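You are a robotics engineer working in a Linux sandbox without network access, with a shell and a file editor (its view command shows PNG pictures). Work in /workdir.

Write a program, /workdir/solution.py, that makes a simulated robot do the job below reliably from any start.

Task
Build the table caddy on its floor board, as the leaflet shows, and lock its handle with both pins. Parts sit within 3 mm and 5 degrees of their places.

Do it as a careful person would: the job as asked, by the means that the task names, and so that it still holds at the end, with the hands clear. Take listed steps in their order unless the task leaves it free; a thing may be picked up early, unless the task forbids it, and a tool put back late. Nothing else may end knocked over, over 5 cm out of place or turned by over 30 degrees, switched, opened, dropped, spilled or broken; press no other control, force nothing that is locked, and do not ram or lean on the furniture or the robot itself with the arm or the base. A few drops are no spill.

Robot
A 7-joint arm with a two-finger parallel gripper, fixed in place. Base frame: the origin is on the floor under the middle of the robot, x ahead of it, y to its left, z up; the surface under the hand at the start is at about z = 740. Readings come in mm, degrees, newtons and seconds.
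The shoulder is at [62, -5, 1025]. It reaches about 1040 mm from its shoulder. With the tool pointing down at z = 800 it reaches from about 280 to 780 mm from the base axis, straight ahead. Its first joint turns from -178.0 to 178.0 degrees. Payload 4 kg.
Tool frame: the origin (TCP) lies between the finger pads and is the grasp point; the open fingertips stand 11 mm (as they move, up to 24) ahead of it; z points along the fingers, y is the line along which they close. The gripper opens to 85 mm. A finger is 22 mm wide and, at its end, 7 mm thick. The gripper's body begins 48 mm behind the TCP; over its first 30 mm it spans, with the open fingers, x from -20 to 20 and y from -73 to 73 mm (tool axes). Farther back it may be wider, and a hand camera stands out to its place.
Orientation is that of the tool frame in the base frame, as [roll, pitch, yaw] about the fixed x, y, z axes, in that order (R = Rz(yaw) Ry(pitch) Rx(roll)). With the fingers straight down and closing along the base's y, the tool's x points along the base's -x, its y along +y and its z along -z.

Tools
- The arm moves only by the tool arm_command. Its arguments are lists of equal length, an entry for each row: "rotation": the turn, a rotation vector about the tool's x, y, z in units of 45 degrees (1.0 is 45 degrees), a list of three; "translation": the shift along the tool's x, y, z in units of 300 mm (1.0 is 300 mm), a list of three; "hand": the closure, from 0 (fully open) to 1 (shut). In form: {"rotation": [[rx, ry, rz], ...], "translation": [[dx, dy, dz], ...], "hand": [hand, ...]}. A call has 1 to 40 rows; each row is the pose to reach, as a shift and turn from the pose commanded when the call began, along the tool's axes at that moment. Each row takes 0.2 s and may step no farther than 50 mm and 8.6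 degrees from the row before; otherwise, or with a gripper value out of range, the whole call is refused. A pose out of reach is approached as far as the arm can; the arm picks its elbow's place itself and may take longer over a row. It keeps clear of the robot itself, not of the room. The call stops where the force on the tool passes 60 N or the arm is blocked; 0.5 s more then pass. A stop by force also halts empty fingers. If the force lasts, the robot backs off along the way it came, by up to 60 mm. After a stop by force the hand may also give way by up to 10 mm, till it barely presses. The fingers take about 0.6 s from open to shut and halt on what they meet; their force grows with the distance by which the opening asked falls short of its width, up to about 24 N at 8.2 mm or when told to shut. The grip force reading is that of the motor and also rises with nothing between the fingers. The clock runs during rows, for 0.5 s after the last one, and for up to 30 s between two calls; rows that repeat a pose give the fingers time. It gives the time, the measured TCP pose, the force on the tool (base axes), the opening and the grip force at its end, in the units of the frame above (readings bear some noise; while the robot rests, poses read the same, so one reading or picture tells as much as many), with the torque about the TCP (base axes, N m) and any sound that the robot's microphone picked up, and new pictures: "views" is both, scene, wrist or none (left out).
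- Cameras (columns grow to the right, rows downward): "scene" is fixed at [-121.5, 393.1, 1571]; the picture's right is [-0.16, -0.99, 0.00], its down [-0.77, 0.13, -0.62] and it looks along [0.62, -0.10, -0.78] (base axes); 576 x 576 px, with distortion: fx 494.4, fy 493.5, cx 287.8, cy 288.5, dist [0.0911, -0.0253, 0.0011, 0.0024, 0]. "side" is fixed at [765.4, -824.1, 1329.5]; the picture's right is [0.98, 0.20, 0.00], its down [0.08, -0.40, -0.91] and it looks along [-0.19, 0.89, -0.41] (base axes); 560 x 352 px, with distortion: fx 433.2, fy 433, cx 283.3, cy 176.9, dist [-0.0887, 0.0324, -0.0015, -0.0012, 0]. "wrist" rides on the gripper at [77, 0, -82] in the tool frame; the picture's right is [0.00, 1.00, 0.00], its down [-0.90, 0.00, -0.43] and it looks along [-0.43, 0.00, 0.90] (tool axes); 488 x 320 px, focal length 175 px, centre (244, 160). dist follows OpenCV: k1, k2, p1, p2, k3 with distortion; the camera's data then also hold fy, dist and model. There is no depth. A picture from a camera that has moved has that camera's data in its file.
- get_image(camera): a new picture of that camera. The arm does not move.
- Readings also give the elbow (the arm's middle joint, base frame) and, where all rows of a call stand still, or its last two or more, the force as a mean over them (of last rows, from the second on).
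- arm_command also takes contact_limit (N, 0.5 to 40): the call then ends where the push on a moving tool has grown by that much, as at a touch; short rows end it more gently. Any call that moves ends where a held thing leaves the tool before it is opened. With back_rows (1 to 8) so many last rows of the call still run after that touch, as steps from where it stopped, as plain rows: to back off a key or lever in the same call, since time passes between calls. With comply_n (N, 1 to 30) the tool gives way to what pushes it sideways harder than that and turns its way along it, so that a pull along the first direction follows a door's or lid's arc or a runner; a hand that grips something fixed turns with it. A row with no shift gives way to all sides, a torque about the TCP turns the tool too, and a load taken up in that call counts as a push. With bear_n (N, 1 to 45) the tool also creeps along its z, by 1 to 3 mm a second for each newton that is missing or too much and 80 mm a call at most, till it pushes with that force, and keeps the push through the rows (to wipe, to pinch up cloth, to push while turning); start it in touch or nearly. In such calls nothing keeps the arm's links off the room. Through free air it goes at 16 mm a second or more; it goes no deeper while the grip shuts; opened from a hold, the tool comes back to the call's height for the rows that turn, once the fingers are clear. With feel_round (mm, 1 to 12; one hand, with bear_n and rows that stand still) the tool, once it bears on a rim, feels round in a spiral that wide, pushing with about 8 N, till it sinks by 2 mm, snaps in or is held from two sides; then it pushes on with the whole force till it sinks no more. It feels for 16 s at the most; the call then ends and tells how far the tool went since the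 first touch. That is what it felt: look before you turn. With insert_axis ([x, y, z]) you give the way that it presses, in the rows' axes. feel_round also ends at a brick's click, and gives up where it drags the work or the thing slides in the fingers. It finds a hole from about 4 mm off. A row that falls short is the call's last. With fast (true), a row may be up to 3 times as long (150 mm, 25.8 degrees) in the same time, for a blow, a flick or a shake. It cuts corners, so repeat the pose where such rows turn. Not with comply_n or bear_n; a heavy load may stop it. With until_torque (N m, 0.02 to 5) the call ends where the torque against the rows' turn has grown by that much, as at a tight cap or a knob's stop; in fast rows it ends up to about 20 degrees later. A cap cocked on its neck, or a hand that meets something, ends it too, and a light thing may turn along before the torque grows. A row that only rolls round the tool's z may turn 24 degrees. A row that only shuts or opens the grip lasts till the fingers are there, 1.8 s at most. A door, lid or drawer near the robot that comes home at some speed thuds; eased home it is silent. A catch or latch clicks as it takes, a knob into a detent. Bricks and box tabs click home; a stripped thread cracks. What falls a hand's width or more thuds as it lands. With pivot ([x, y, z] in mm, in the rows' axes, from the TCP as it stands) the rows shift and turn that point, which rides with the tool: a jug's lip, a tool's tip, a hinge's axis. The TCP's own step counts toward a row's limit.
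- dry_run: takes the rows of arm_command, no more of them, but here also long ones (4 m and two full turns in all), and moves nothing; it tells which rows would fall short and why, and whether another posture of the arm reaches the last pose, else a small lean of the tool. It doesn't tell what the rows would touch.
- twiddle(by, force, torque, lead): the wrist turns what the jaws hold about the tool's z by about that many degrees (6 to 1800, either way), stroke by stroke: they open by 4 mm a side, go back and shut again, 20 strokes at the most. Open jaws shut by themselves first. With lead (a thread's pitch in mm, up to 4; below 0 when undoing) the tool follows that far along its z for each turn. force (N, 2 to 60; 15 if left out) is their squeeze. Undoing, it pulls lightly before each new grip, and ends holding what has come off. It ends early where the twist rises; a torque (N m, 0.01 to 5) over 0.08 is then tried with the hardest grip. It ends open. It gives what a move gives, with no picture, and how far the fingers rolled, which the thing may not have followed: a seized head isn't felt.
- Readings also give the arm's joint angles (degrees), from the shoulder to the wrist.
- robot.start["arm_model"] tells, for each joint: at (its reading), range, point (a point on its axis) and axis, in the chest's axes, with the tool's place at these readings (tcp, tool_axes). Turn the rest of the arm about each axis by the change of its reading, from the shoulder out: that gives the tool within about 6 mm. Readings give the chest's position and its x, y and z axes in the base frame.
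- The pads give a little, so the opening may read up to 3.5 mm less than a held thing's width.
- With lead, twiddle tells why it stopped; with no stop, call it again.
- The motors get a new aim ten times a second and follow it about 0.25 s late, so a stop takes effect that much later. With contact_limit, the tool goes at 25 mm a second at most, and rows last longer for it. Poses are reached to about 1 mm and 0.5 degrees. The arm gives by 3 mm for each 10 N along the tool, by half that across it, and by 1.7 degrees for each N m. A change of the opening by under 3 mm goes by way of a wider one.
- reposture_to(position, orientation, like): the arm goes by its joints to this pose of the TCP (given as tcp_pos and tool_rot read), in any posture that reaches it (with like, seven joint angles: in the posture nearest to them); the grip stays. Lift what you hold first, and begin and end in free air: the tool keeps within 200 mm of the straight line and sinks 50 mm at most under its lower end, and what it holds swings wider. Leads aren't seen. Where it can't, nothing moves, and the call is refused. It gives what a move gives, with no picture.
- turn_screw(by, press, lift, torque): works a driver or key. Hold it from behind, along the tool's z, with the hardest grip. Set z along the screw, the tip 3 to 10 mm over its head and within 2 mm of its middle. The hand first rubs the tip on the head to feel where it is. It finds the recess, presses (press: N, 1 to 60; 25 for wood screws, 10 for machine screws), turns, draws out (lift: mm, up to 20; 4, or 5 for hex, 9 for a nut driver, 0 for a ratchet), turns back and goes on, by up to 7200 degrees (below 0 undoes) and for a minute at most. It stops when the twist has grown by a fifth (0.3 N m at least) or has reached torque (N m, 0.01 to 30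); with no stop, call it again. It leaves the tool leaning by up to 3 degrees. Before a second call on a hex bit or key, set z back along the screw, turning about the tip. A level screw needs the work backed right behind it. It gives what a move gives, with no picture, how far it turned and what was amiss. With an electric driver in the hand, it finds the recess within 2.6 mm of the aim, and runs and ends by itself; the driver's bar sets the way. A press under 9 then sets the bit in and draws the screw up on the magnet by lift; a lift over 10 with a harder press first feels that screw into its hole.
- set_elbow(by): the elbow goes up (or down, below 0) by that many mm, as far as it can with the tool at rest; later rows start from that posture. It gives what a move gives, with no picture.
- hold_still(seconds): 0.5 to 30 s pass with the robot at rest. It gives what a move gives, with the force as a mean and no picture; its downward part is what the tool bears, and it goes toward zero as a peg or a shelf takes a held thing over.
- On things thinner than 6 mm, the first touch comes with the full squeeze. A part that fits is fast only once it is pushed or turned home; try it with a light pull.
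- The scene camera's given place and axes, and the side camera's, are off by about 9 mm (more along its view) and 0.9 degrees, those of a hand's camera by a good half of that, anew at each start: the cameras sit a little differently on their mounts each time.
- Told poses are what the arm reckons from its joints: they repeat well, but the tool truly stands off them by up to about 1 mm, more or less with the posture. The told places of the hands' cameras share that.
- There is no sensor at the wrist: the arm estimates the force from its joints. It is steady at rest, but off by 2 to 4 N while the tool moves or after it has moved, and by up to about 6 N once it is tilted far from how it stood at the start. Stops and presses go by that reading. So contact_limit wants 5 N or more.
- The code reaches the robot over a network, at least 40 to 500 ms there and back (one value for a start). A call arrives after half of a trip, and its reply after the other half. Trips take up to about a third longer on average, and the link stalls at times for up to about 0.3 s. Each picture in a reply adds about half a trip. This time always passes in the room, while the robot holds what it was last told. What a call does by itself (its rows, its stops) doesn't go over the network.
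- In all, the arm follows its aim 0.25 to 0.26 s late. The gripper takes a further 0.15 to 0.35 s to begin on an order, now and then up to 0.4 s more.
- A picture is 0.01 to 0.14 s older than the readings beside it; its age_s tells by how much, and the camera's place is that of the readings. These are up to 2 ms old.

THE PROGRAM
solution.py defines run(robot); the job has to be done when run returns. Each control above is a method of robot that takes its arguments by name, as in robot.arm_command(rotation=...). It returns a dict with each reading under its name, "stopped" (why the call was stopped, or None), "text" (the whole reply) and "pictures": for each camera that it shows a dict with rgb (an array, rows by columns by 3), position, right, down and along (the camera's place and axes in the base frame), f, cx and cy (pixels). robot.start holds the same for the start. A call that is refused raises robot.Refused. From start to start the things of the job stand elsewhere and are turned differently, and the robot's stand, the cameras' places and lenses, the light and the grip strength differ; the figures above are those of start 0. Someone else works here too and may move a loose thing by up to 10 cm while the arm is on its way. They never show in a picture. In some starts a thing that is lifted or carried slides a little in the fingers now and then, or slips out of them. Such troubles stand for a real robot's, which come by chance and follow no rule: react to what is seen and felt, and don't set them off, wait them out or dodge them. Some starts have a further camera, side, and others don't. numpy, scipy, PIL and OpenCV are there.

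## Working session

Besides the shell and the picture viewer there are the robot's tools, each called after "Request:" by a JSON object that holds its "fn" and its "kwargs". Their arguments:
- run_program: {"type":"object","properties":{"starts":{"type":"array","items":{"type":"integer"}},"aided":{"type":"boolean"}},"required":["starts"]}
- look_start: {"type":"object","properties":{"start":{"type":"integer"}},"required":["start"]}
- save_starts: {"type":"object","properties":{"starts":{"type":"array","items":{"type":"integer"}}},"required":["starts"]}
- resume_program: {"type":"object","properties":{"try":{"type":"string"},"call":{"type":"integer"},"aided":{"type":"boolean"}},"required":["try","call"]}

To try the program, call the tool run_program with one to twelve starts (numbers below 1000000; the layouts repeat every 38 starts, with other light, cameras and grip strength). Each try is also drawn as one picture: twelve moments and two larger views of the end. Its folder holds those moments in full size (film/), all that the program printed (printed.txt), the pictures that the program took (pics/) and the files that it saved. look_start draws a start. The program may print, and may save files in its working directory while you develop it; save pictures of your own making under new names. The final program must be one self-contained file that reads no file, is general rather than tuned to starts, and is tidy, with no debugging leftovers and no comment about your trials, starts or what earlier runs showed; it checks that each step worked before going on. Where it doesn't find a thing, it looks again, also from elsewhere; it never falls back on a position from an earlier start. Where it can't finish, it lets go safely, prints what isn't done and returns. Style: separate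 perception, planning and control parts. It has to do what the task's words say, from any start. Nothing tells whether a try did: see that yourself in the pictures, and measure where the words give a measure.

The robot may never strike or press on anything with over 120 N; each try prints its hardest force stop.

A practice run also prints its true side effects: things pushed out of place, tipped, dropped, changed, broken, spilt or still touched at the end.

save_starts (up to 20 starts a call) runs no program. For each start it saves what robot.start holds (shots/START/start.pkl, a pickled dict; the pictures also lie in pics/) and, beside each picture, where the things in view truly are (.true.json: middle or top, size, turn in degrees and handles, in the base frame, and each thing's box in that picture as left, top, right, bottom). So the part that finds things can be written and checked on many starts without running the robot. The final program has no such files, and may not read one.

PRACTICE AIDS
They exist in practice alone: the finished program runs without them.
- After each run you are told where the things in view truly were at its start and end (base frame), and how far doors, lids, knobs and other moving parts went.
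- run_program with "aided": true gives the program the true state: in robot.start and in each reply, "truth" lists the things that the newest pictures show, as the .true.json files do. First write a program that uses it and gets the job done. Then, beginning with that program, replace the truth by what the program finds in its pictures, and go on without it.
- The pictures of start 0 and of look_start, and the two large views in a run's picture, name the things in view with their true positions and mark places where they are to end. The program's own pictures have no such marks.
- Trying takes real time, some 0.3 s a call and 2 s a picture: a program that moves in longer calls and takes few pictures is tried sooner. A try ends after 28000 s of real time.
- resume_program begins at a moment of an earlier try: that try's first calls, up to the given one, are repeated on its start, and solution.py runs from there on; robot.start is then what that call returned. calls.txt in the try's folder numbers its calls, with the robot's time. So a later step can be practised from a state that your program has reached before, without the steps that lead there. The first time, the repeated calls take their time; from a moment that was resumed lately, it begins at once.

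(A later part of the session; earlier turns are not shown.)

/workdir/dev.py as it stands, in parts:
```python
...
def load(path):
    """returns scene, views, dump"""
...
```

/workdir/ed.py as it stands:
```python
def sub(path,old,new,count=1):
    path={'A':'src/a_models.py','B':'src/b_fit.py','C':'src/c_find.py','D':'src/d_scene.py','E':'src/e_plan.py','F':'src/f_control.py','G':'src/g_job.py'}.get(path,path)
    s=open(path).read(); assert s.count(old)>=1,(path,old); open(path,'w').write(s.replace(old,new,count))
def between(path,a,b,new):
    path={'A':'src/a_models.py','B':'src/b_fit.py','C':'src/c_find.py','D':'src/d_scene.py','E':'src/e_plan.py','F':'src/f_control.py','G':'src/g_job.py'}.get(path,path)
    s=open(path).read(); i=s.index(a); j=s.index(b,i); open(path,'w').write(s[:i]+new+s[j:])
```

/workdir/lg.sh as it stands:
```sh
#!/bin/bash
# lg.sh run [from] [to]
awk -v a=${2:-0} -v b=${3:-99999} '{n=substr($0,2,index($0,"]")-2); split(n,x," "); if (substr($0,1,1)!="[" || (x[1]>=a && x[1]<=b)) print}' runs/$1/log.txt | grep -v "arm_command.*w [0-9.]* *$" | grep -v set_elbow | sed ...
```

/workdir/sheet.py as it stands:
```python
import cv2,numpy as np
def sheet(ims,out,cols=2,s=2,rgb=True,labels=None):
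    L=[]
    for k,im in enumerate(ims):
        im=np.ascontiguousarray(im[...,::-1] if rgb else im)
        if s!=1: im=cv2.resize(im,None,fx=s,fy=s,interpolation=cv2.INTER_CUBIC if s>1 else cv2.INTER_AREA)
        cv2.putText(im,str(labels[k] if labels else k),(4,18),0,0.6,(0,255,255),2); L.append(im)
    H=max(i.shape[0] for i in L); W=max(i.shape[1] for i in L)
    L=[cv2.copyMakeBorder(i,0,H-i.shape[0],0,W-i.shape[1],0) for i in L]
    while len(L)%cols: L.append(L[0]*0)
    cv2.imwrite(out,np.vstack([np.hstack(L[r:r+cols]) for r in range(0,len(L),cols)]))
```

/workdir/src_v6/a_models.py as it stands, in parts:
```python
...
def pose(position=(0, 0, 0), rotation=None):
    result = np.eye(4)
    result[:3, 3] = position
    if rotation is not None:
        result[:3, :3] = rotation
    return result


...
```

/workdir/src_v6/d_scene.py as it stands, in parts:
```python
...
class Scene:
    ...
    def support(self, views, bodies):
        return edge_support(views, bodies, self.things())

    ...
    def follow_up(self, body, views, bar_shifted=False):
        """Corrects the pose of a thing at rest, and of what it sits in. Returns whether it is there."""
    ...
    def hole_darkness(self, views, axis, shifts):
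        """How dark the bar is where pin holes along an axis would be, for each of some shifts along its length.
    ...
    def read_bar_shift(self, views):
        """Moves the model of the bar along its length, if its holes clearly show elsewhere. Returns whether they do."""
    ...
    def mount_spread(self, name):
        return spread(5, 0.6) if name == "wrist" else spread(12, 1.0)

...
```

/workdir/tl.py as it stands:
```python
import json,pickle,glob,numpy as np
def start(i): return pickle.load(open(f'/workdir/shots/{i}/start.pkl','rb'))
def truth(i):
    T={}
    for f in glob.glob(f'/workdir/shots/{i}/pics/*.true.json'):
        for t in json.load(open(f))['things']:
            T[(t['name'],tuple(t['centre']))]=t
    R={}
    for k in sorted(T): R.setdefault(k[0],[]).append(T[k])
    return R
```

```bash
cd /workdir && ./lg.sh 021_start256 30 135 | cut -c1-150 | head -48; ./lg.sh 021_start256 880 1000 | cut -c1-150| head -40
```

```text
[30 76] TAKE end board 2 w12 tip[2. 0. 118.] tilt8
[35 90] follow_up end board 2 True moved [-0.22 -0.6 -0.45 -0.09 -0.02 -0.03] wr1.00/52 sc0.98/62 
[42 104] taken w 11.9 [86.1 52. 10.3 43.3 -6.1 77.7 -14.5]
[42 104] PUT floor board [95. 0. 0. -0. -0. -90.] w12 tip[2. 0. 118.] tilt7
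[43 108] arm_command 25 [178.6 625.9 1130.6] F [1.5 -1.3 0.6] w 0.0  11: the held thing left the to ['heard: thud']
[45 112] TROUBLE the end board 2 is not where it was
[45 112] SEEK end board 2 [181.19 641.05 1067.41]
[55 123] find end board 2 True [221.63 851.1 756.28 0.22 1. 62.45] 0.62 
[55 123] EXAMINE [222.88 851.53 834.07]
[67 148] find end board 2 True [204.31 816.78 813. -58.73 98.02 40.97] 0.95 
[67 148] TAKE end board 2 ROUGH w13 tip[-21. 0. 3.] tilt30
[72 180] follow_up end board 2 True moved [0.33 -0.42 1.09 0.12 0.46 -0.13] wr0.93/72 sc0.96/25 
[79 192] taken w 11.9 [79.9 65.4 -16.1 36.8 31.9 54.2 145. ]
[79 192] PUT None [418.84 450.19 813.85 -98.33 72.95 68.5 ] ROUGH w13 tip[-21. 0. 3.] tilt30
[79 192] LAY [418.84 450.19 813.85 -98.33 72.95 68.5 ]
[82 210] arm_command 19 [419.1 447.1 851.1] F [1.1 -1.4 1.7] w 11.9  16 touch
[87 215] follow_up end board 2 True moved [-0.77 1.75 0.7 -0.37 -0.21 0.47] wr0.99/77 sc1.00/103 
[87 215] TAKE end board 2 ROUGH w13 tip[-16. 0. 80.] tilt1
[92 235] follow_up end board 2 True moved [-0.06 -0.04 -1.42 0.09 -0.2 -0.27] wr1.00/93 sc0.92/102 
[99 248] taken w 11.9 [73.3 55.2 36.4 62.4 -30.9 70.6 -112.8]
[99 248] PUT None [418.83 450.07 813.28 -98.18 72.89 68.89] ROUGH w13 tip[-16. 0. 80.] tilt1
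[99 248] LAY [418.83 450.07 813.28 -98.18 72.89 68.89]
[101 254] arm_command 19 [396. 527.8 825.5] F [-0.2 -1.2 0.5] w 11.9  16 touch
[106 260] follow_up end board 2 True moved [-0.8 1.12 -0.49 -0.24 -0.05 0.58] wr0.99/92 sc0.93/82 
[106 260] TAKE end board 2 ROUGH w13 tip[6. -1. 131.] tilt1
[111 274] follow_up end board 2 True moved [0.57 0.14 0.65 -0.05 0.11 0.22] wr1.00/119 sc0.94/81 
[118 287] taken w 11.9 [73.2 61.4 33.6 55.1 -30.6 70.3 -118.5]
[118 287] PUT None [418.07 449.78 813.09 -97.69 73.03 68.59] ROUGH w13 tip[6. -1. 131.] tilt1
[118 287] LAY [418.07 449.78 813.09 -97.69 73.03 68.59]
[120 293] arm_command 19 [385.4 568.4 785.9] F [0.7 -0.7 -0.1] w 11.9  16 touch
[125 298] follow_up end board 2 True moved [0.17 -1.04 -0.28 -0.6 -0.23 1.52] wr0.97/122 sc0.93/76 
[125 298] TAKE end board 2 ROUGH w13 tip[6. -1. 131.] tilt3
[130 312] follow_up end board 2 True moved [-0.35 0.01 0.25 0.02 0.08 0.09] wr0.99/120 sc0.94/77 
[880 1933] follow_up end board 2 True moved [-0.62 -0.35 -0.82 -0.07 0.04 -0.47] wr0.93/53 sc0.97/36 
[887 1946] taken w 11.9 [66. 50.4 13.1 67.7 -11.8 59.7 -82.6]
[887 1946] PUT None [460.04 482.39 813.05 -130.45 38.12 91.38] ROUGH w12 tip[-17. 1. 105.] tilt17
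[887 1946] LAY [460.04 482.39 813.05 -130.45 38.12 91.38]
[889 1951] arm_command 19 [366.2 537.4 835.1] F [0.3 -0.6 -2. ] w 11.9  12 touch
[894 1956] follow_up end board 2 True moved [-1.93 2.1 0.5 0.41 2.18 4.18] wr0.90/52 sc0.67/38 
[894 1956] TAKE end board 2 w40 tip[0. 3. 147.] tilt69
[899 1970] follow_up end board 2 True moved [14.62 -5.51 15.39 -1.59 -1.74 -0.65] wr0.97/59 sc0.90/43 
[899 1970] TROUBLE the end board 2 has shifted
[904 1979] follow_up floor board True moved [0. -0.11 0.02 0.01 0. 0. ] sc0.98/129 wr1.00/109 si1.00/91 
[904 1979] follow_up end kit True moved [-0.02 0.17 -0.02 0. -0. -0.01] sc0.89/217 wr0.95/66 si0.94/73 
[904 1979] follow_up rail kit True moved [0.1 0.01 -0.01 0.01 0. -0.02] sc0.91/102 wr0.92/18 si0.96/155 
[904 1979] follow_up end board 2 True moved [0.6 -0.95 0.81 -0.19 -0.68 0.15] sc0.92/52 wr0.97/31 si0.95/37 
[904 1979] follow_up handle bar True moved [-0.14 0.17 -0.27 -0.15 0. 0.01] sc0.99/75 wr1.00/3 si1.00/80 
[904 1979] TAKE end board 2 ROUGH w13 tip[-18. 1. 84.] tilt24
[909 1996] follow_up end board 2 True moved [0.76 0.02 -0.28 0.11 -0.11 -0.61] wr0.85/52 sc0.90/41 
[916 2009] taken w 11.9 [73. 51.5 11.3 66.1 7.9 61.5 -100.6]
[916 2009] PUT None [460.41 482.67 811.93 -130.33 37.94 92. ] ROUGH w13 tip[-18. 1. 84.] tilt24
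[916 2009] LAY [460.41 482.67 811.93 -130.33 37.94 92. ]
[918 2015] arm_command 19 [380.8 526.4 823.6] F [0.7 -0.4 -0.5] w 11.9  15 touch
[923 2020] follow_up end board 2 True moved [-0.17 1.61 0.17 -0.8 -0.3 2.83] wr0.87/58 sc0.89/42 
[923 2020] TAKE end board 2 ROUGH w13 tip[-20. 1. 76.] tilt24
[928 2035] follow_up end board 2 True moved [-0.7 0.25 -0.71 -0.01 0.2 0.03] wr0.87/50 sc0.87/39 
[935 2048] taken w 11.9 [71.6 50.4 12. 67.6 7.7 60.7 -98.5]
[935 2048] PUT None [460.41 482.89 812.4 -130.64 37.15 91.48] ROUGH w13 tip[-20. 1. 76.] tilt24
[935 2048] LAY [460.41 482.89 812.4 -130.64 37.15 91.48]
[936 2050] arm_command 6 [385.5 522.6 885. ] F [-0.9 -0.3 -2.3] w 0.0  6: the held thing left the too 
[938 2054] TROUBLE the end board 2 is not where it was
[938 2054] SEEK end board 2 [398.83 520.48 843.25]
[948 2064] find end board 2 True [462.71 488.22 795.96 -112.02 26.89 111.9 ] 0.96 
[948 2064] EXAMINE [393.57 523.88 795.97]
[960 2090] find end board 2 True [462.79 488.27 795.87 -111.98 26.94 112.01] 0.95 
[960 2090] TAKE end board 2 w12 tip[13. 0. 102.] tilt37
[966 2108] follow_up end board 2 True moved [0.38 0.67 -0.28 0.3 -0.04 0.75] wr0.99/115 sc0.00/0 
[973 2122] taken w 11.9 [86.5 62.5 21. 58. 18.7 71.5 -109.7]
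[973 2122] PUT end kit [-60. 45. 17.9 0. 0. 90. ] w12 tip[13. 0. 102.] tilt53
[978 2138] hold end board 2 True 9.9 slid [2.55 0.18 1.62 0.08 -4.52 0.04] wr1.00/106 sc0.97/66 
[978 2138] follow_up end kit True moved [0.86 -0.02 0.36 -0.11 -0. -0.07] wr0.99/66 sc0.87/128 
[982 2142] hold end board 2 True 0.0 slid [2.42 0.37 1.56 -0.04 -4.45 -0.01] wr1.00/106 sc0.97/60 
[982 2142] follow_up end kit True moved [-0.03 -0.46 0.3 -0.05 0.02 -0.03] wr0.94/103 sc0.89/117 
```

```bash
cd /workdir && export OMP_NUM_THREADS=1 OPENBLAS_NUM_THREADS=1 && python - <<'E'
import cv2,numpy as np
r='runs/021_start256/'
ims=[cv2.resize(cv2.imread(r+f),None,fx=.6,fy=.6) for f in ('o072_up.jpg','o106_up.jpg','o130_up.jpg','o966_up.jpg')]
cv2.imwrite('v/a.jpg',np.vstack([np.hstack(ims[:2]),np.hstack(ims[2:])]))
E
```

```text
(no output)
```

View /workdir/v/a.jpg

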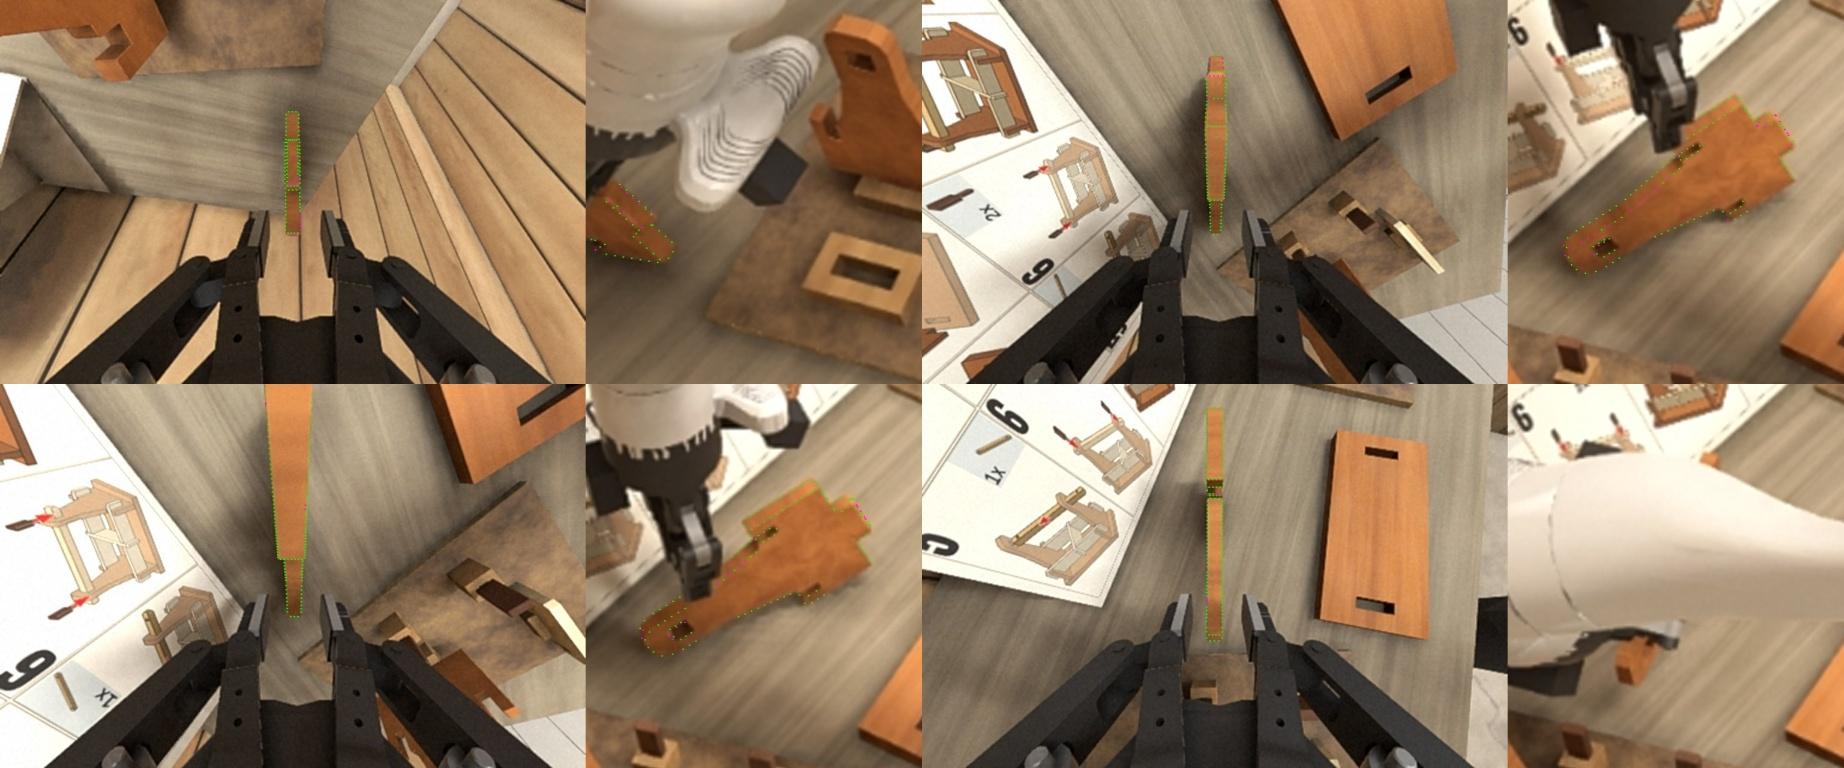

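```bash
cd /workdir && ./lg.sh 021_start243 70 235 | grep -v "follow_up \(floor\|end kit\|rail kit\|handle\)" | cut -c1-140 | head -50
```

```text
[76 144] taken w 12.0 [75.3 53.5 -19.7 46.5 36.5 71.6 114.3]
[76 144] PUT floor board [-95. 0. 0. 0. 0. 90.] w12 tip[6. 0. 119.] tilt22
[77 147] arm_command 28 [274.4 657.3 972.3] F [-0.1 -0.3 0.7] w 0.0  11: the held thing left the to 
[79 151] TROUBLE the end board 1 is not where it was
[79 151] SEEK end board 1 [269.38 671.93 911.12]
[89 160] find end board 1 True [252.85 694.18 767.16 -0.01 0. 27.97] 0.96 
[89 160] TAKE end board 1 w12 tip[6. 0. 119.] tilt22
[94 169] follow_up end board 1 True moved [0.15 -0.18 -0.27 -0.22 0.05 0.15] wr0.99/153 sc0.95/87 
[101 181] taken w 12.0 [75.6 54.2 -19.9 45.1 36.8 73.1 114.1]
[101 181] PUT floor board [-95. 0. 0. 0. 0. 90.] w12 tip[6. 0. 119.] tilt22
[102 188] arm_command 28 [358.7 526.6 973.6] F [-2.8 -1.7 1.2] w 12.0 ['heard: thud']
[103 189] arm_command 17 [366.1 514.5 972.8] F [-1.4 -1.2 0.3] w 0.0  4: the held thing left the too 
[105 193] TROUBLE the end board 1 is not where it was
[105 193] SEEK end board 1 [381.17 542.99 918.33]
[115 202] find end board 1 True [430.37 601.25 748.21 59.61 62.21 76.29] 0.98 
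[115 202] EXAMINE [506.5 604.45 763.92]
[127 225] find end board 1 True [430.23 601.15 748.4 59.72 62.31 76.36] 0.98 
[127 225] TAKE end board 1 ROUGH w63 tip[-0. -1. 78.] tilt30
[132 241] follow_up end board 1 True moved [0.01 0.1 -0.16 -0.1 -0.03 -0.07] wr0.98/201 sc0.95/62 
[139 252] taken w 63.2 [61.7 64.8 -7.3 51.1 40.4 56. 97.6]
[139 252] PUT None [162.93 463.7 748.61 59.72 62.31 76.36] ROUGH w63 tip[-0. -1. 78.] tilt30
[139 252] LAY [162.93 463.7 748.61 59.72 62.31 76.36]
[140 254] arm_command 19 [485.6 598.6 846.4] F [-2.7 -2.5 1.4] w 0.0  7: the held thing left the too 
[142 258] TROUBLE the end board 1 is not where it was
[142 258] SEEK end board 1 [493.76 599.02 832.35]
[152 268] find end board 1 True [425.34 603.41 747.68 62.16 63.41 74.4 ] 0.98 
[152 268] EXAMINE [502.16 605.11 759.85]
[164 286] find end board 1 True [425.07 603.03 747.83 62.16 63.48 74.28] 0.98 
[164 286] TAKE end board 1 ROUGH w63 tip[-0. -1. 78.] tilt30
[170 307] follow_up end board 1 True moved [-0.17 0.25 -0.12 -0.03 -0.03 -0.14] wr0.98/205 sc0.97/61 
[177 319] taken w 60.8 [62.6 65.2 -6.6 51.3 40.4 56.3 96. ]
[177 319] PUT None [162.24 465.32 748.05 62.16 63.48 74.28] ROUGH w63 tip[-0. -1. 78.] tilt30
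[177 319] LAY [162.24 465.32 748.05 62.16 63.48 74.28]
[179 328] arm_command 19 [230.8 467.3 764.5] F [-1.9 -0.6 2.2] w 60.5  17 touch
[184 332] follow_up end board 1 True moved [-0.5 8.91 -6.54 8.63 0.09 -0.16] wr0.99/202 sc1.00/84 
[184 332] TROUBLE the end board 1 has shifted
[189 338] follow_up end board 1 True moved [-0.15 -0.69 -0.01 0.14 0.04 0.23] sc0.99/89 wr1.00/77 si0.99/68 
[189 338] TAKE end board 1 w40 tip[0. -5. 136.] tilt0
[194 348] follow_up end board 1 True moved [-0.08 0.84 0.07 0.03 0.03 -0.16] wr1.00/172 sc0.96/72 
[201 358] taken w 40.0 [53. 47.5 -17.8 89. 17.8 46.5 103.5]
[201 358] PUT end kit [5. 45. 17.9 -0. -0. -90. ] w40 tip[0. -5. 136.] tilt90
[207 374] hold end board 1 True 0.0 slid [0.75 -0.3 -1.04 -0.16 -0.18 0.01] wr0.96/191 sc1.00/6 
[211 378] hold end board 1 True 0.0 slid [0.71 -0.61 -0.88 -0.47 -0.13 0.01] wr0.90/188 sc1.00/5 
[216 386] pushed: short 0.1 off [-0.52 -1.3 0.07 -0.31 0.08 0.14] [43.9 68.4 -9.8 85. -103.9 73.1 -23.2]
[221 391] follow_up end board 1 True moved [-0.43 -0.74 -0.12 -0.28 0.12 -0. ] wr0.93/184 sc1.00/18 
[221 391] TAKE end board 1 w12 tip[-6. 0. 119.] tilt23
[226 401] follow_up end board 1 True moved [-0.49 0.41 0.14 0.35 0.06 -0.22] wr0.89/84 sc1.00/87 
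[233 413] taken w 12.0 [95.6 54.5 38.1 48.5 -15. 67.4 -43.7]
[233 413] PUT floor board [-95. 0. 0. -0. -0. -90.] w12 tip[-6. 0. 119.] tilt22
```

```bash
cd /workdir && ./lg.sh 021_start243 440 760 | grep -v "follow_up \(floor\|end kit\|rail kit\)\| hold " | cut -c1-150 | head -70
```

```text
[471 714] follow_up handle bar True moved [-0.49 -0.76 -0.29 -0.07 -0.22 0.34] barx -0.7 wr1.00/76 sc0.96/96 
[476 719] follow_up handle bar True moved [0.01 0.3 -0.36 0.3 -0.1 -0.12] barx -0.8 sc0.98/96 wr0.82/95 si0.94/42 
[476 719] TAKE pin 2 w16 tip[0. 18. 7.] tilt30
[482 732] follow_up pin 2 True moved [-0.11 0.14 -0.82 0.33 0.62 -0.2 ] barx -0.8 wr0.91/22 sc1.00/16 
[489 744] taken w 15.7 [56.4 49.1 -8.1 77.6 -29.8 41.4 77.9]
[489 744] PUT handle bar [106. 0. 8. -0. -0. -90.] w16 tip[0. 18. 7.] tilt30
[493 751] follow_up handle bar True moved [-0.44 0.03 0.23 -0.29 -0. 0.02] barx -0.6 wr1.00/15 sc0.97/96 
[497 755] follow_up handle bar True moved [41.22 -0.22 -0.06 0.05 0.03 -0. ] barx 40.5 wr0.64/37 sc0.82/102 
[497 755] TROUBLE the handle bar has shifted
[502 761] PUT end kit [70. 20. 26. 0. 0. 90.] w16 tip[0. 18. 6.] tilt30
[524 790] pushed: short -3.2 off [0.62 0.01 -3.25 -0.05 -0.3 0.32] [55.8 53.1 -10.9 78.5 -25.8 35.8 77.2]
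[529 795] follow_up pin 2 True moved [0.97 0.42 0.1 -0.16 1.45 0.15] barx 40.8 wr0.86/22 sc1.00/16 
[529 795] TAKE handle bar w16 tip[-56. 0. -10.] tilt0
[534 804] follow_up handle bar True moved [-0.34 0.07 0.3 0.2 0.55 0.17] barx 40.3 wr0.97/160 sc0.75/95 
[540 813] taken w 16.0 [55.3 52.8 21.8 48.9 -17.8 81.5 -1.9]
[540 813] ENTER [0. 0. 145. 0. 0. 0.] w16 tip[-56. 0. -10.] tilt0
[566 848] follow_up handle bar False moved [0. 0. 0. 0. 0. 0.] barx 0.0 wr0.68/134 sc0.26/93 
[566 848] TROUBLE the handle bar is not where it was
[566 848] SEEK handle bar [500.86 479.74 901.44]
[577 859] follow_up handle bar False moved [0. 0. 0. 0. 0. 0.] barx 0.0 wr0.58/101 sc0.31/97 wr0.70/57 
[577 859] find handle bar True [470.16 456.99 896.24 0.95 5.35 36.1 ] 0.96 
[577 859] TAKE handle bar w16 tip[25. 0. -10.] tilt11
[582 874] follow_up handle bar True moved [-0.14 -0.38 0.8 -0.6 -0.1 -0.07] barx -40.4 wr0.82/161 sc0.97/101 
[588 884] taken w 16.0 [44.4 42.9 -6.4 69.9 5.9 56.7 -15.8]
[588 884] ENTER [0. 0. 145. 0. 0. 0.] w16 tip[25. 0. -10.] tilt15
[618 922] follow_up handle bar True moved [39.77 -0.31 -0.03 -0.13 -0.03 -0.06] barx 40.2 wr0.91/171 sc0.80/99 
[618 922] TROUBLE the handle bar has shifted
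[623 927] TAKE handle bar w16 tip[-38. 0. -10.] tilt1
[628 933] follow_up handle bar True moved [0.06 0.03 0.3 0.24 0.31 0.08] barx 36.8 wr0.96/107 sc0.82/98 
[634 942] taken w 16.0 [45.8 54.6 -4.9 43.6 4.3 82.1 -12.3]
[634 942] ENTER [0. 0. 145. 0. 0. 0.] w16 tip[-38. 0. -10.] tilt0
[664 981] follow_up handle bar False moved [0. 0. 0. 0. 0. 0.] barx 0.0 wr0.80/152 sc0.33/92 
[664 981] TROUBLE the handle bar is not where it was
[664 981] SEEK handle bar [501.23 479.68 901.35]
[674 990] follow_up handle bar False moved [0. 0. 0. 0. 0. 0.] barx 0.0 wr0.58/99 sc0.32/97 wr0.65/56 
[674 990] find handle bar True [473.6 459.22 896.27 0.75 5.52 36.83] 0.92 
[674 990] TAKE handle bar w16 tip[41. 0. -10.] tilt10
[679 1004] follow_up handle bar True moved [-0.56 0.02 0.03 -0.52 -0.13 -0.05] barx -36.7 wr0.75/161 sc0.98/101 
[685 1013] taken w 16.0 [43.8 45.9 -7.6 64.3 6.7 59.6 -14.7]
[685 1013] ENTER [0. 0. 145. 0. 0. 0.] w16 tip[41. 0. -10.] tilt15
[717 1052] follow_up handle bar True moved [0.06 -0.26 0.19 -0.1 -0.06 0.09] barx 0.3 wr1.00/94 sc0.98/93 
[722 1057] follow_up handle bar True moved [0.27 -0.03 0.05 0.06 0.02 -0.08] barx 0.1 sc0.99/96 wr0.88/95 si0.93/42 
[722 1057] TAKE pin 2 w16 tip[0. 18. 7.] tilt30
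[728 1070] follow_up pin 2 True moved [0.4 -0.25 0.25 0.4 0.44 -0.16] barx 0.1 wr0.73/22 sc0.94/16 
[735 1082] taken w 15.7 [55.1 49.5 -10.1 77.1 -28.2 41.4 76.9]
[735 1082] PUT handle bar [106. 0. 8. -0. -0. -90.] w16 tip[0. 18. 7.] tilt30
[736 1087] arm_command 26 [564.2 562.5 1028.1] F [-2.8 -2.6 0.2] w 0.0  24: the held thing left the to ['heard: thud']
[738 1090] TROUBLE the pin 2 is not where it was
[738 1090] SEEK pin 2 [558.1 555.95 1004.77]
[748 1100] find pin 2 True [353.9 475.51 747.82 -117.74 -18.32 -117.77] 0.98 
[748 1100] EXAMINE [357.62 476.7 747.82]
```

```bash
cd /workdir && export OMP_NUM_THREADS=1 OPENBLAS_NUM_THREADS=1 && python - <<'E'
import cv2,numpy as np
r='runs/021_start243/'
ims=[cv2.resize(cv2.imread(r+f),None,fx=.62,fy=.62) for f in ('o497_up.jpg','o534_up.jpg','o618_up.jpg','o628_up.jpg')]
cv2.imwrite('v/a.jpg',np.vstack([np.hstack(ims[:2]),np.hstack(ims[2:])]))
E
./lg.sh 021_start243 748 1160 | grep -v "follow_up \(floor\|end kit\|rail kit\)\| hold " | grep "TROUBLE\|TAKE\|PUT\|find\|left\|pushed\|bar True moved .[0-9-][0-9]" | cut -c1-130 | head -70
```

```text
[748 1100] find pin 2 True [353.9 475.51 747.82 -117.74 -18.32 -117.77] 0.98 
[761 1123] find pin 2 True [354.78 475.48 747.9 -118.07 -17.72 -118.12] 0.95 
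[761 1123] TAKE pin 2 w8 tip[-0. 0. 25.] tilt45
[774 1174] PUT None [592.49 177.15 756.26 69.28 -69.28 69.28] w8 tip[-0. 0. 25.] tilt45
[785 1192] pushed: short 0.8 off [0.8 0.55 -0.06 0.03 0.35 -0.13] [43.9 71.4 20.8 53.2 17.4 83.6 51.7]
[790 1196] TAKE pin 2 w8 tip[-0. 0. 10.] tilt45
[803 1236] PUT end kit [70. 20. 26. -0. -0. -90.] w8 tip[-0. 0. 10.] tilt45
[817 1260] pushed: short 1.3 off [-0.42 -0.12 1.28 -0.2 0.23 0.03] [107.8 55.4 29. 93.3 51. 21.9 -111.7]
[822 1264] TAKE pin 2 w16 tip[0. -18. 7.] tilt29
[834 1287] PUT handle bar [106. 0. 8. 0. 0. 90.] w16 tip[0. -18. 7.] tilt30
[838 1294] follow_up handle bar True moved [-0.26 0.25 0.04 0.06 0. 0.01] barx 0.4 wr1.00/17 sc0.97/96 
[842 1299] follow_up handle bar True moved [40.53 -0.12 0.15 -0.18 -0. -0.05] barx 40.7 wr0.64/43 sc0.81/103 
[842 1299] TROUBLE the handle bar has shifted
[847 1305] PUT end kit [70. 20. 26. -0. -0. -90.] w16 tip[-0. -18. 7.] tilt30
[861 1326] pushed: short -0.3 off [-0.03 0.07 -0.27 0.01 -0.11 -0.28] [50.8 54.3 -19.2 79.2 -17.7 32.9 72.1]
[866 1331] TAKE handle bar w16 tip[-38. 0. -10.] tilt1
[903 1384] TROUBLE the handle bar is not where it was
[913 1393] find handle bar True [470.31 457.7 896.5 0.24 5.2 36.78] 0.93 
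[913 1393] TAKE handle bar w16 tip[41. 0. -10.] tilt10
[959 1462] follow_up handle bar True moved [-0.27 0.09 -0.22 -0.01 -0.04 0.05] barx 1.5 sc0.97/96 wr0.73/93 si0.96/42 
[959 1462] TAKE handle bar w16 tip[-38. 0. -10.] tilt0
[987 1503] follow_up handle bar True moved [39.32 -0.61 0.16 -0. -0.05 0. ] barx 39.4 wr0.94/96 sc0.82/101 
[987 1503] TROUBLE the handle bar has shifted
[992 1507] TAKE handle bar w16 tip[25. 0. -10.] tilt15
[997 1514] follow_up handle bar True moved [-34.27 -0.27 0.28 -0.43 -0.23 0. ] barx -0.1 wr1.00/133 sc0.97/92 
[997 1514] TROUBLE the handle bar has shifted
[1002 1519] TAKE pin 2 w16 tip[0. -18. 7.] tilt30
[1014 1540] PUT handle bar [106. 0. 8. 0. 0. 90.] w16 tip[0. -18. 7.] tilt30
[1015 1546] arm_command 26 [531.7 567.4 1028.3] F [-1.9 -2.5 0.4] w 0.0  22: the held thing left the to ['heard: thud']
[1017 1549] TROUBLE the pin 2 is not where it was
[1027 1559] find pin 2 True [376.89 541.37 743.8 74.23 61.01 61.02] 0.93 
[1039 1578] find pin 2 True [375.62 541.26 744. 74.44 60.54 60.47] 0.96 
[1039 1578] TAKE pin 2 w16 tip[0. -2. 19.] tilt0
[1052 1627] PUT None [592.49 177.15 752.26 90. 0. 0. ] w16 tip[0. -2. 19.] tilt0
[1053 1633] arm_command 32 [591.3 160.6 977.7] F [-0.3 -0.6 -3.2] w 0.0  27: the held thing left the to ['heard: thud']
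[1055 1636] TROUBLE the pin 2 is not where it was
[1065 1645] find pin 2 True [538.3 288.22 752.74 -0.18 -127.19 127.15] 0.87 
[1077 1664] find pin 2 True [538.79 289.15 753.02 90.02 -0.41 -0.43] 0.93 
[1077 1664] TAKE pin 2 w16 tip[0. 4. 9.] tilt45
[1089 1695] PUT handle bar [-106. 0. 8. 0. 0. 90.] w16 tip[0. 4. 9.] tilt45
[1094 1706] follow_up handle bar True moved [-0.35 0.37 -0.29 0.31 -0.06 -0.03] barx 0.0 wr0.97/30 sc0.98/96 
[1105 1719] pushed: short -0.5 off [-0.39 -1.07 -0.45 -0.13 0.03 0.03] [40.3 23. -23.1 125.4 113.6 25.7 52.2]
[1110 1724] TAKE pin 1 w16 tip[0. 16. 7.] tilt30
[1123 1747] PUT handle bar [106. 0. 8. -0. -0. -90.] w16 tip[0. 16. 7.] tilt30
[1131 1759] follow_up handle bar True moved [-0.08 0.14 -0.38 0.07 0.02 0. ] barx 0.5 wr0.76/17 sc0.97/92 
[1138 1768] pushed: short 0.5 off [-0.44 1.02 0.45 0.62 -0.16 -0.06] [60. 49.3 26.9 61.6 -21.7 43.8 1.7]
```

View /workdir/v/a.jpg

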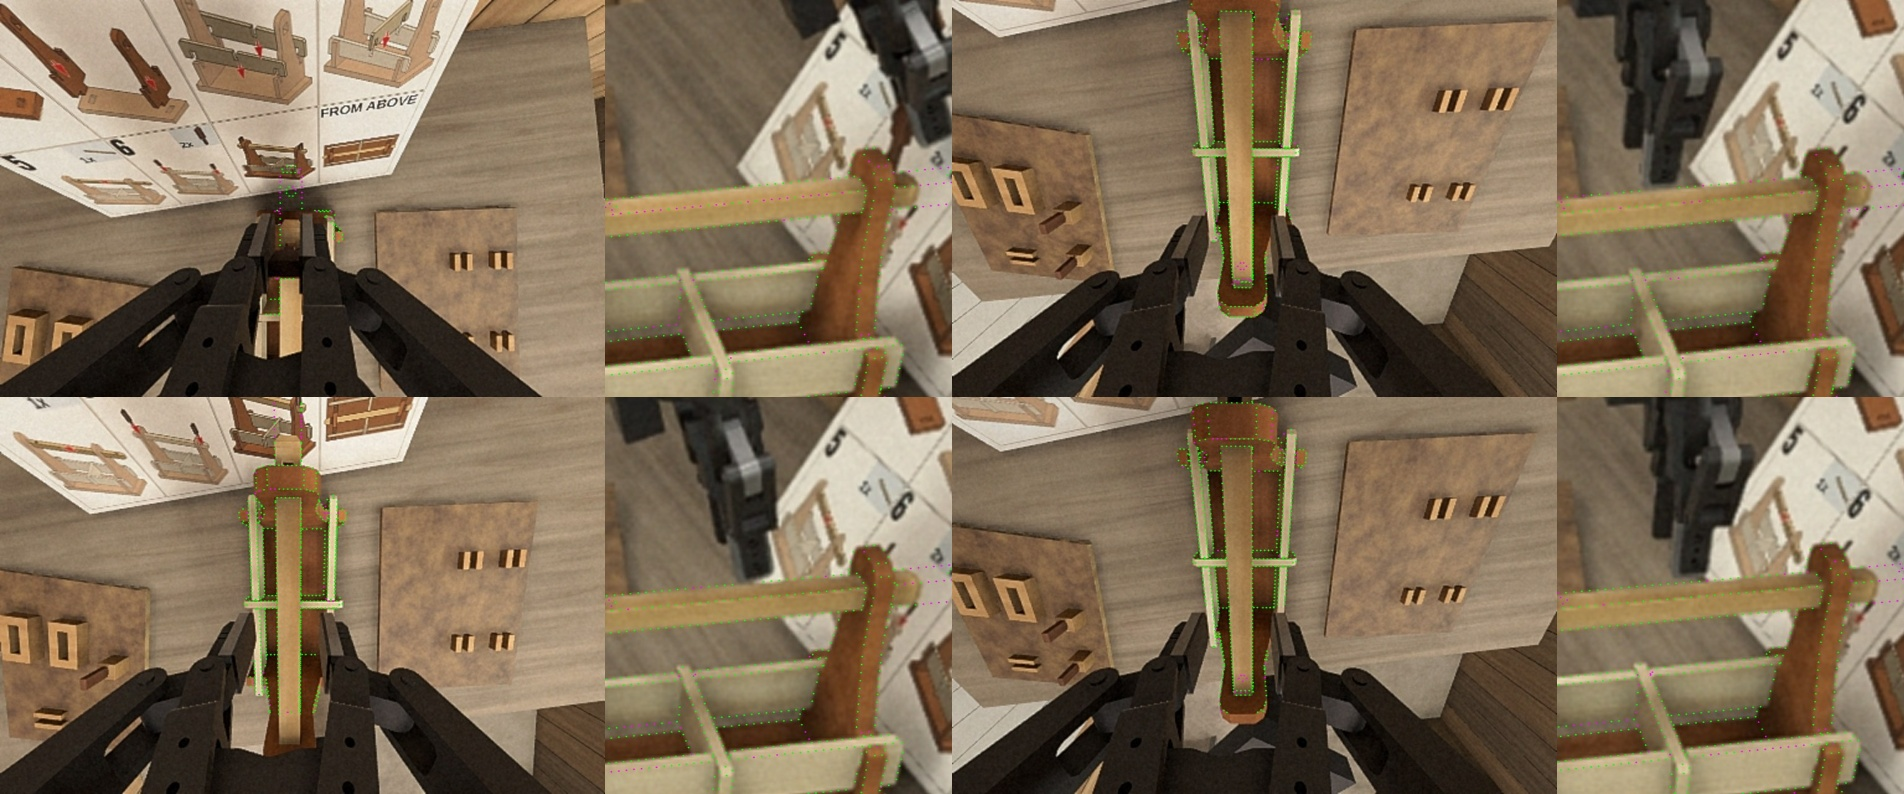

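```bash
cd /workdir && export OMP_NUM_THREADS=1 OPENBLAS_NUM_THREADS=1 && cat > e10.py <<'E'
from ed import *
between('D','    def read_bar_shift(','    def mount_spread(','''    def read_bar_shift(self, views):
        """Moves the model of the bar along its length, if its ends and holes clearly show elsewhere.

        Returns whether they do.
        """
        bar, local, shifts, outlines = self.bar, self.bar.local, np.arange(-44.0, 45.0), []
        darkness = np.convolve(self.hole_darkness(views, Z, shifts)[0].clip(0, 0.8).sum(0), np.ones(5) / 5, "same")
        for shift in shifts[::2]:
            bar.local = local @ pose(shift * X)
            share, tried = self.support(views, [bar])
            outlines.append((share - 1) * tried)
        merits = np.interp(shifts, shifts[::2], outlines) + 8 * np.minimum(darkness, 1)
        elsewhere = merits.max() > merits[np.abs(shifts) < 2.5].max() + 4
        bar.local = local @ pose(elsewhere * shifts[merits.argmax()] * X)
        return elsewhere

''')
E
python e10.py; cat > t52.py <<'E'
from dev import *
import os
res=[]
for run in sys.argv[2:]:
  for f in sorted(glob.glob(f'runs/{run}/d*_up.pkl')):
    d=pickle.load(open(f,'rb')); b=d['state']['bodies']
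    if b['handle bar'][1]!='floor board' or 'handle bar' in (b['pin 1'][1],b['pin 2'][1]) or d['extra'] not in('handle bar','floor board'): continue
    if '243' in run and not (460<int(os.path.basename(f)[1:].split('_')[0])<=497 or '/d618' in f or '/d842' in f or '/d987' in f): continue
    sc,views,d=load(f); bar=sc.bar; rb=sc.read_bar_shift; sc.read_bar_shift=lambda v:False
    if not sc.follow_up(bar,views,True): continue
    local=bar.local; shifts=np.arange(-84.,85)
    dk=np.convolve(sc.hole_darkness(views,Z,shifts)[0].clip(0,0.8).sum(0),np.ones(5)/5,'same'); o=[]
    for s in shifts[::2]:
        bar.local=local@pose(s*X); o.append([sc.support([v],[bar]) for v in views])
    res.append((f,local[0,3],dk,np.array(o)))
pickle.dump(res,open(sys.argv[1],'wb')); print(len(res))
E
(timeout 560 python t52.py v/s1.pkl $(ls runs | grep -E "^021") > o1.txt 2>&1 &) ; timeout 560 python t52.py v/s2.pkl $(ls runs | grep -E "^01[78]") > o2.txt 2>&1; sleep 45; cat o1.txt o2.txt
```

```text
81
840
```

```bash
cd /workdir && cat > t53.py <<'E'
import pickle,numpy as np,collections
R=pickle.load(open('v/s1.pkl','rb'))+pickle.load(open('v/s2.pkl','rb')); c=collections.Counter(); RR=[]
for r in R:
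    k=r[0].split('/')[1]; c[k]+=1
    if c[k]<=12: RR.append(r)
print(len(RR))
S=np.arange(-84.,85)
def old(dk,o,off):
    m=np.abs(S-off)<=44; near=np.abs(S-off)<2.5
    return S[m][dk[m].argmax()] if dk[m].max()>max(0.5,0.25+dk[near].max()) else off
def mk(kind,wd,th):
    def rule(dk,o,off):
        sh,n=o[...,0],o[...,1]
        if kind=='miss': e=((sh-1)*n).sum(1)
        elif kind=='share': e=100*(sh*n).sum(1)/np.maximum(n.sum(1),1)
        else: e=((sh-0.75)*n).sum(1)
        me=np.interp(S,S[::2],e)+wd*np.minimum(dk,1); m=np.abs(S-off)<=44; near=np.abs(S-off)<2.5
        return S[m][me[m].argmax()] if me[m].max()>me[near].max()+th else off
    return rule
def ev(name,rule,show=False):
    out=[]
    for off in (0,6,-6,12,-12,24,-24,40,-40):
        e=np.array([rule(r[2],r[3],off) for r in RR]); out.append(f'{np.sum(np.abs(e)<=3)}/{np.sum((np.abs(e)>3)&(e!=off))}')
        if show and off==0: print([(r[0][5:],round(r[1]),x) for r,x in zip(RR,e) if abs(x)>3])
    print(name,*out)
ev('old',old,True)
for kind in ('miss','share','net'):
    for wd,th in ((5,3),(8,4),(8,6),(12,6),(16,8)): ev(f'{kind} {wd} {th}',mk(kind,wd,th),(wd,th)==(8,4))
E
python t53.py
```

```text
156
[('021_start243/d497_up.pkl', -1, np.float64(41.0)), ('021_start243/d618_up.pkl', 1, np.float64(39.0)), ('021_start243/d842_up.pkl', 0, np.float64(40.0)), ('021_start243/d987_up.pkl', 0, np.float64(40.0)), ('017_start105/d280_up.pkl', 96, np.float64(-40.0)), ('017_start105/d286_up.pkl', 95, np.float64(-38.0)), ('017_start105/d291_up.pkl', 86, np.float64(-30.0)), ('017_start105/d342_up.pkl', -5, np.float64(-16.0)), ('017_start105/d364_up.pkl', -3, np.float64(-19.0)), ('017_start105/d369_up.pkl', -3, np.float64(-19.0)), ('017_start105/d391_up.pkl', -4, np.float64(-19.0)), ('017_start105/d396_up.pkl',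 -7, np.float64(-16.0)), ('017_start92/d1005_up.pkl', 3, np.float64(-17.0)), ('017_start92/d1009_up.pkl', 3, np.float64(-17.0)), ('017_start92/d1019_up.pkl', 1, np.float64(-17.0)), ('017_start92/d1023_up.pkl', 1, np.float64(-17.0)), ('017_start92/d1033_up.pkl', 2, np.float64(-17.0)), ('017_start92/d1037_up.pkl', 1, np.float64(-17.0)), ('017_start92/d1047_up.pkl', 1, np.float64(-17.0)), ('017_start92/d1051_up.pkl', 1, np.float64(-17.0)), ('017_start92/d1061_up.pkl', 1, np.float64(-17.0)), ('017_start92/d1065_up.pkl', 0, np.float64(-17.0)), ('017_start92/d1075_up.pkl', 2, np.float64(-17.0)), ('017_start92/d1079_up.pkl', 4, np.float64(-19.0))]
old 132/24 113/25 116/21 116/22 116/20 116/22 115/20 114/0 115/19
miss 5 3 134/22 132/23 132/23 133/23 133/23 132/22 134/21 145/11 134/20
[('017_start105/d280_up.pkl', 96, np.float64(-40.0)), ('017_start105/d286_up.pkl', 95, np.float64(-38.0)), ('017_start105/d291_up.pkl', 86, np.float64(-30.0)), ('017_start105/d337_up.pkl', -5, np.float64(-16.0)), ('017_start105/d342_up.pkl', -5, np.float64(-16.0)), ('017_start105/d364_up.pkl', -3, np.float64(-18.0)), ('017_start105/d369_up.pkl', -3, np.float64(-18.0)), ('017_start105/d391_up.pkl', -4, np.float64(-18.0)), ('017_start105/d396_up.pkl', -7, np.float64(-16.0)), ('017_start105/d418_up.pkl', -2, np.float64(-16.0)), ('017_start92/d1005_up.pkl', 3, np.float64(-16.0)), ('017_start92/d1009_up.pkl', 3, np.float64(-18.0)), ('017_start92/d1019_up.pkl', 1, np.float64(-18.0)), ('017_start92/d1023_up.pkl', 1, np.float64(-18.0)), ('017_start92/d1033_up.pkl', 2, np.float64(-18.0)), ('017_start92/d1037_up.pkl', 1, np.float64(-18.0)), ('017_start92/d1047_up.pkl', 1, np.float64(-18.0)), ('017_start92/d1051_up.pkl', 1, np.float64(-18.0)), ('017_start92/d1061_up.pkl', 1, np.float64(-18.0)), ('017_start92/d1065_up.pkl',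 0, np.float64(-18.0)), ('017_start92/d1075_up.pkl', 2, np.float64(-18.0)), ('017_start92/d1079_up.pkl', 4, np.float64(-20.0))]
miss 8 4 134/22 132/23 131/24 132/24 132/24 131/23 133/22 144/12 133/21
miss 8 6 134/22 129/23 129/24 131/23 132/23 131/23 133/22 142/12 133/21
miss 12 6 134/22 129/23 130/24 131/23 132/24 131/23 133/22 142/14 133/21
miss 16 8 134/22 125/23 125/24 130/23 130/23 129/22 130/22 140/12 133/21
share 5 3 134/22 132/22 133/22 134/22 134/22 132/22 134/21 146/10 134/20
[('017_start105/d280_up.pkl', 96, np.float64(-40.0)), ('017_start105/d286_up.pkl', 95, np.float64(-38.0)), ('017_start105/d291_up.pkl', 86, np.float64(-30.0)), ('017_start105/d337_up.pkl', -5, np.float64(-16.0)), ('017_start105/d342_up.pkl', -5, np.float64(-16.0)), ('017_start105/d364_up.pkl', -3, np.float64(-18.0)), ('017_start105/d369_up.pkl', -3, np.float64(-18.0)), ('017_start105/d391_up.pkl', -4, np.float64(-18.0)), ('017_start105/d396_up.pkl', -7, np.float64(-16.0)), ('017_start105/d418_up.pkl', -2, np.float64(-16.0)), ('017_start92/d1005_up.pkl', 3, np.float64(-16.0)), ('017_start92/d1009_up.pkl', 3, np.float64(-18.0)), ('017_start92/d1019_up.pkl', 1, np.float64(-18.0)), ('017_start92/d1023_up.pkl', 1, np.float64(-18.0)), ('017_start92/d1033_up.pkl', 2, np.float64(-18.0)), ('017_start92/d1037_up.pkl', 1, np.float64(-18.0)), ('017_start92/d1047_up.pkl', 1, np.float64(-18.0)), ('017_start92/d1051_up.pkl', 1, np.float64(-18.0)), ('017_start92/d1061_up.pkl', 1, np.float64(-18.0)), ('017_start92/d1065_up.pkl', 0, np.float64(-18.0)), ('017_start92/d1075_up.pkl', 2, np.float64(-18.0)), ('017_start92/d1079_up.pkl', 4, np.float64(-20.0))]
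share 8 4 134/22 130/22 128/23 132/23 133/22 131/23 133/22 146/10 133/21
share 8 6 134/22 126/22 121/23 129/23 130/19 129/23 132/21 144/9 133/21
share 12 6 134/22 126/22 121/23 129/23 130/21 129/23 131/21 143/11 133/21
share 16 8 134/22 116/22 117/23 127/21 127/21 127/20 128/21 139/12 131/21
net 5 3 134/22 133/22 134/22 134/22 134/22 134/22 134/22 149/7 134/20
[('017_start105/d280_up.pkl', 96, np.float64(-40.0)), ('017_start105/d286_up.pkl', 95, np.float64(-38.0)), ('017_start105/d291_up.pkl', 86, np.float64(-30.0)), ('017_start105/d337_up.pkl', -5, np.float64(-16.0)), ('017_start105/d342_up.pkl', -5, np.float64(-16.0)), ('017_start105/d364_up.pkl', -3, np.float64(-18.0)), ('017_start105/d369_up.pkl', -3, np.float64(-18.0)), ('017_start105/d391_up.pkl', -4, np.float64(-18.0)), ('017_start105/d396_up.pkl', -7, np.float64(-16.0)), ('017_start105/d418_up.pkl', -2, np.float64(-16.0)), ('017_start92/d1005_up.pkl', 3, np.float64(-16.0)), ('017_start92/d1009_up.pkl', 3, np.float64(-18.0)), ('017_start92/d1019_up.pkl', 1, np.float64(-18.0)), ('017_start92/d1023_up.pkl', 1, np.float64(-18.0)), ('017_start92/d1033_up.pkl', 2, np.float64(-18.0)), ('017_start92/d1037_up.pkl', 1, np.float64(-18.0)), ('017_start92/d1047_up.pkl', 1, np.float64(-18.0)), ('017_start92/d1051_up.pkl', 1, np.float64(-18.0)), ('017_start92/d1061_up.pkl', 1, np.float64(-18.0)), ('017_start92/d1065_up.pkl', 0, np.float64(-18.0)), ('017_start92/d1075_up.pkl', 2, np.float64(-18.0)), ('017_start92/d1079_up.pkl', 4, np.float64(-20.0))]
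net 8 4 134/22 133/22 134/22 134/22 134/22 134/22 134/22 149/7 134/20
net 8 6 134/22 128/22 131/22 134/22 134/21 134/22 134/21 149/7 134/20
net 12 6 134/22 129/22 131/22 134/22 134/22 134/22 133/21 147/9 134/20
net 16 8 134/22 127/22 128/22 133/22 133/21 131/22 133/21 146/10 134/20
```

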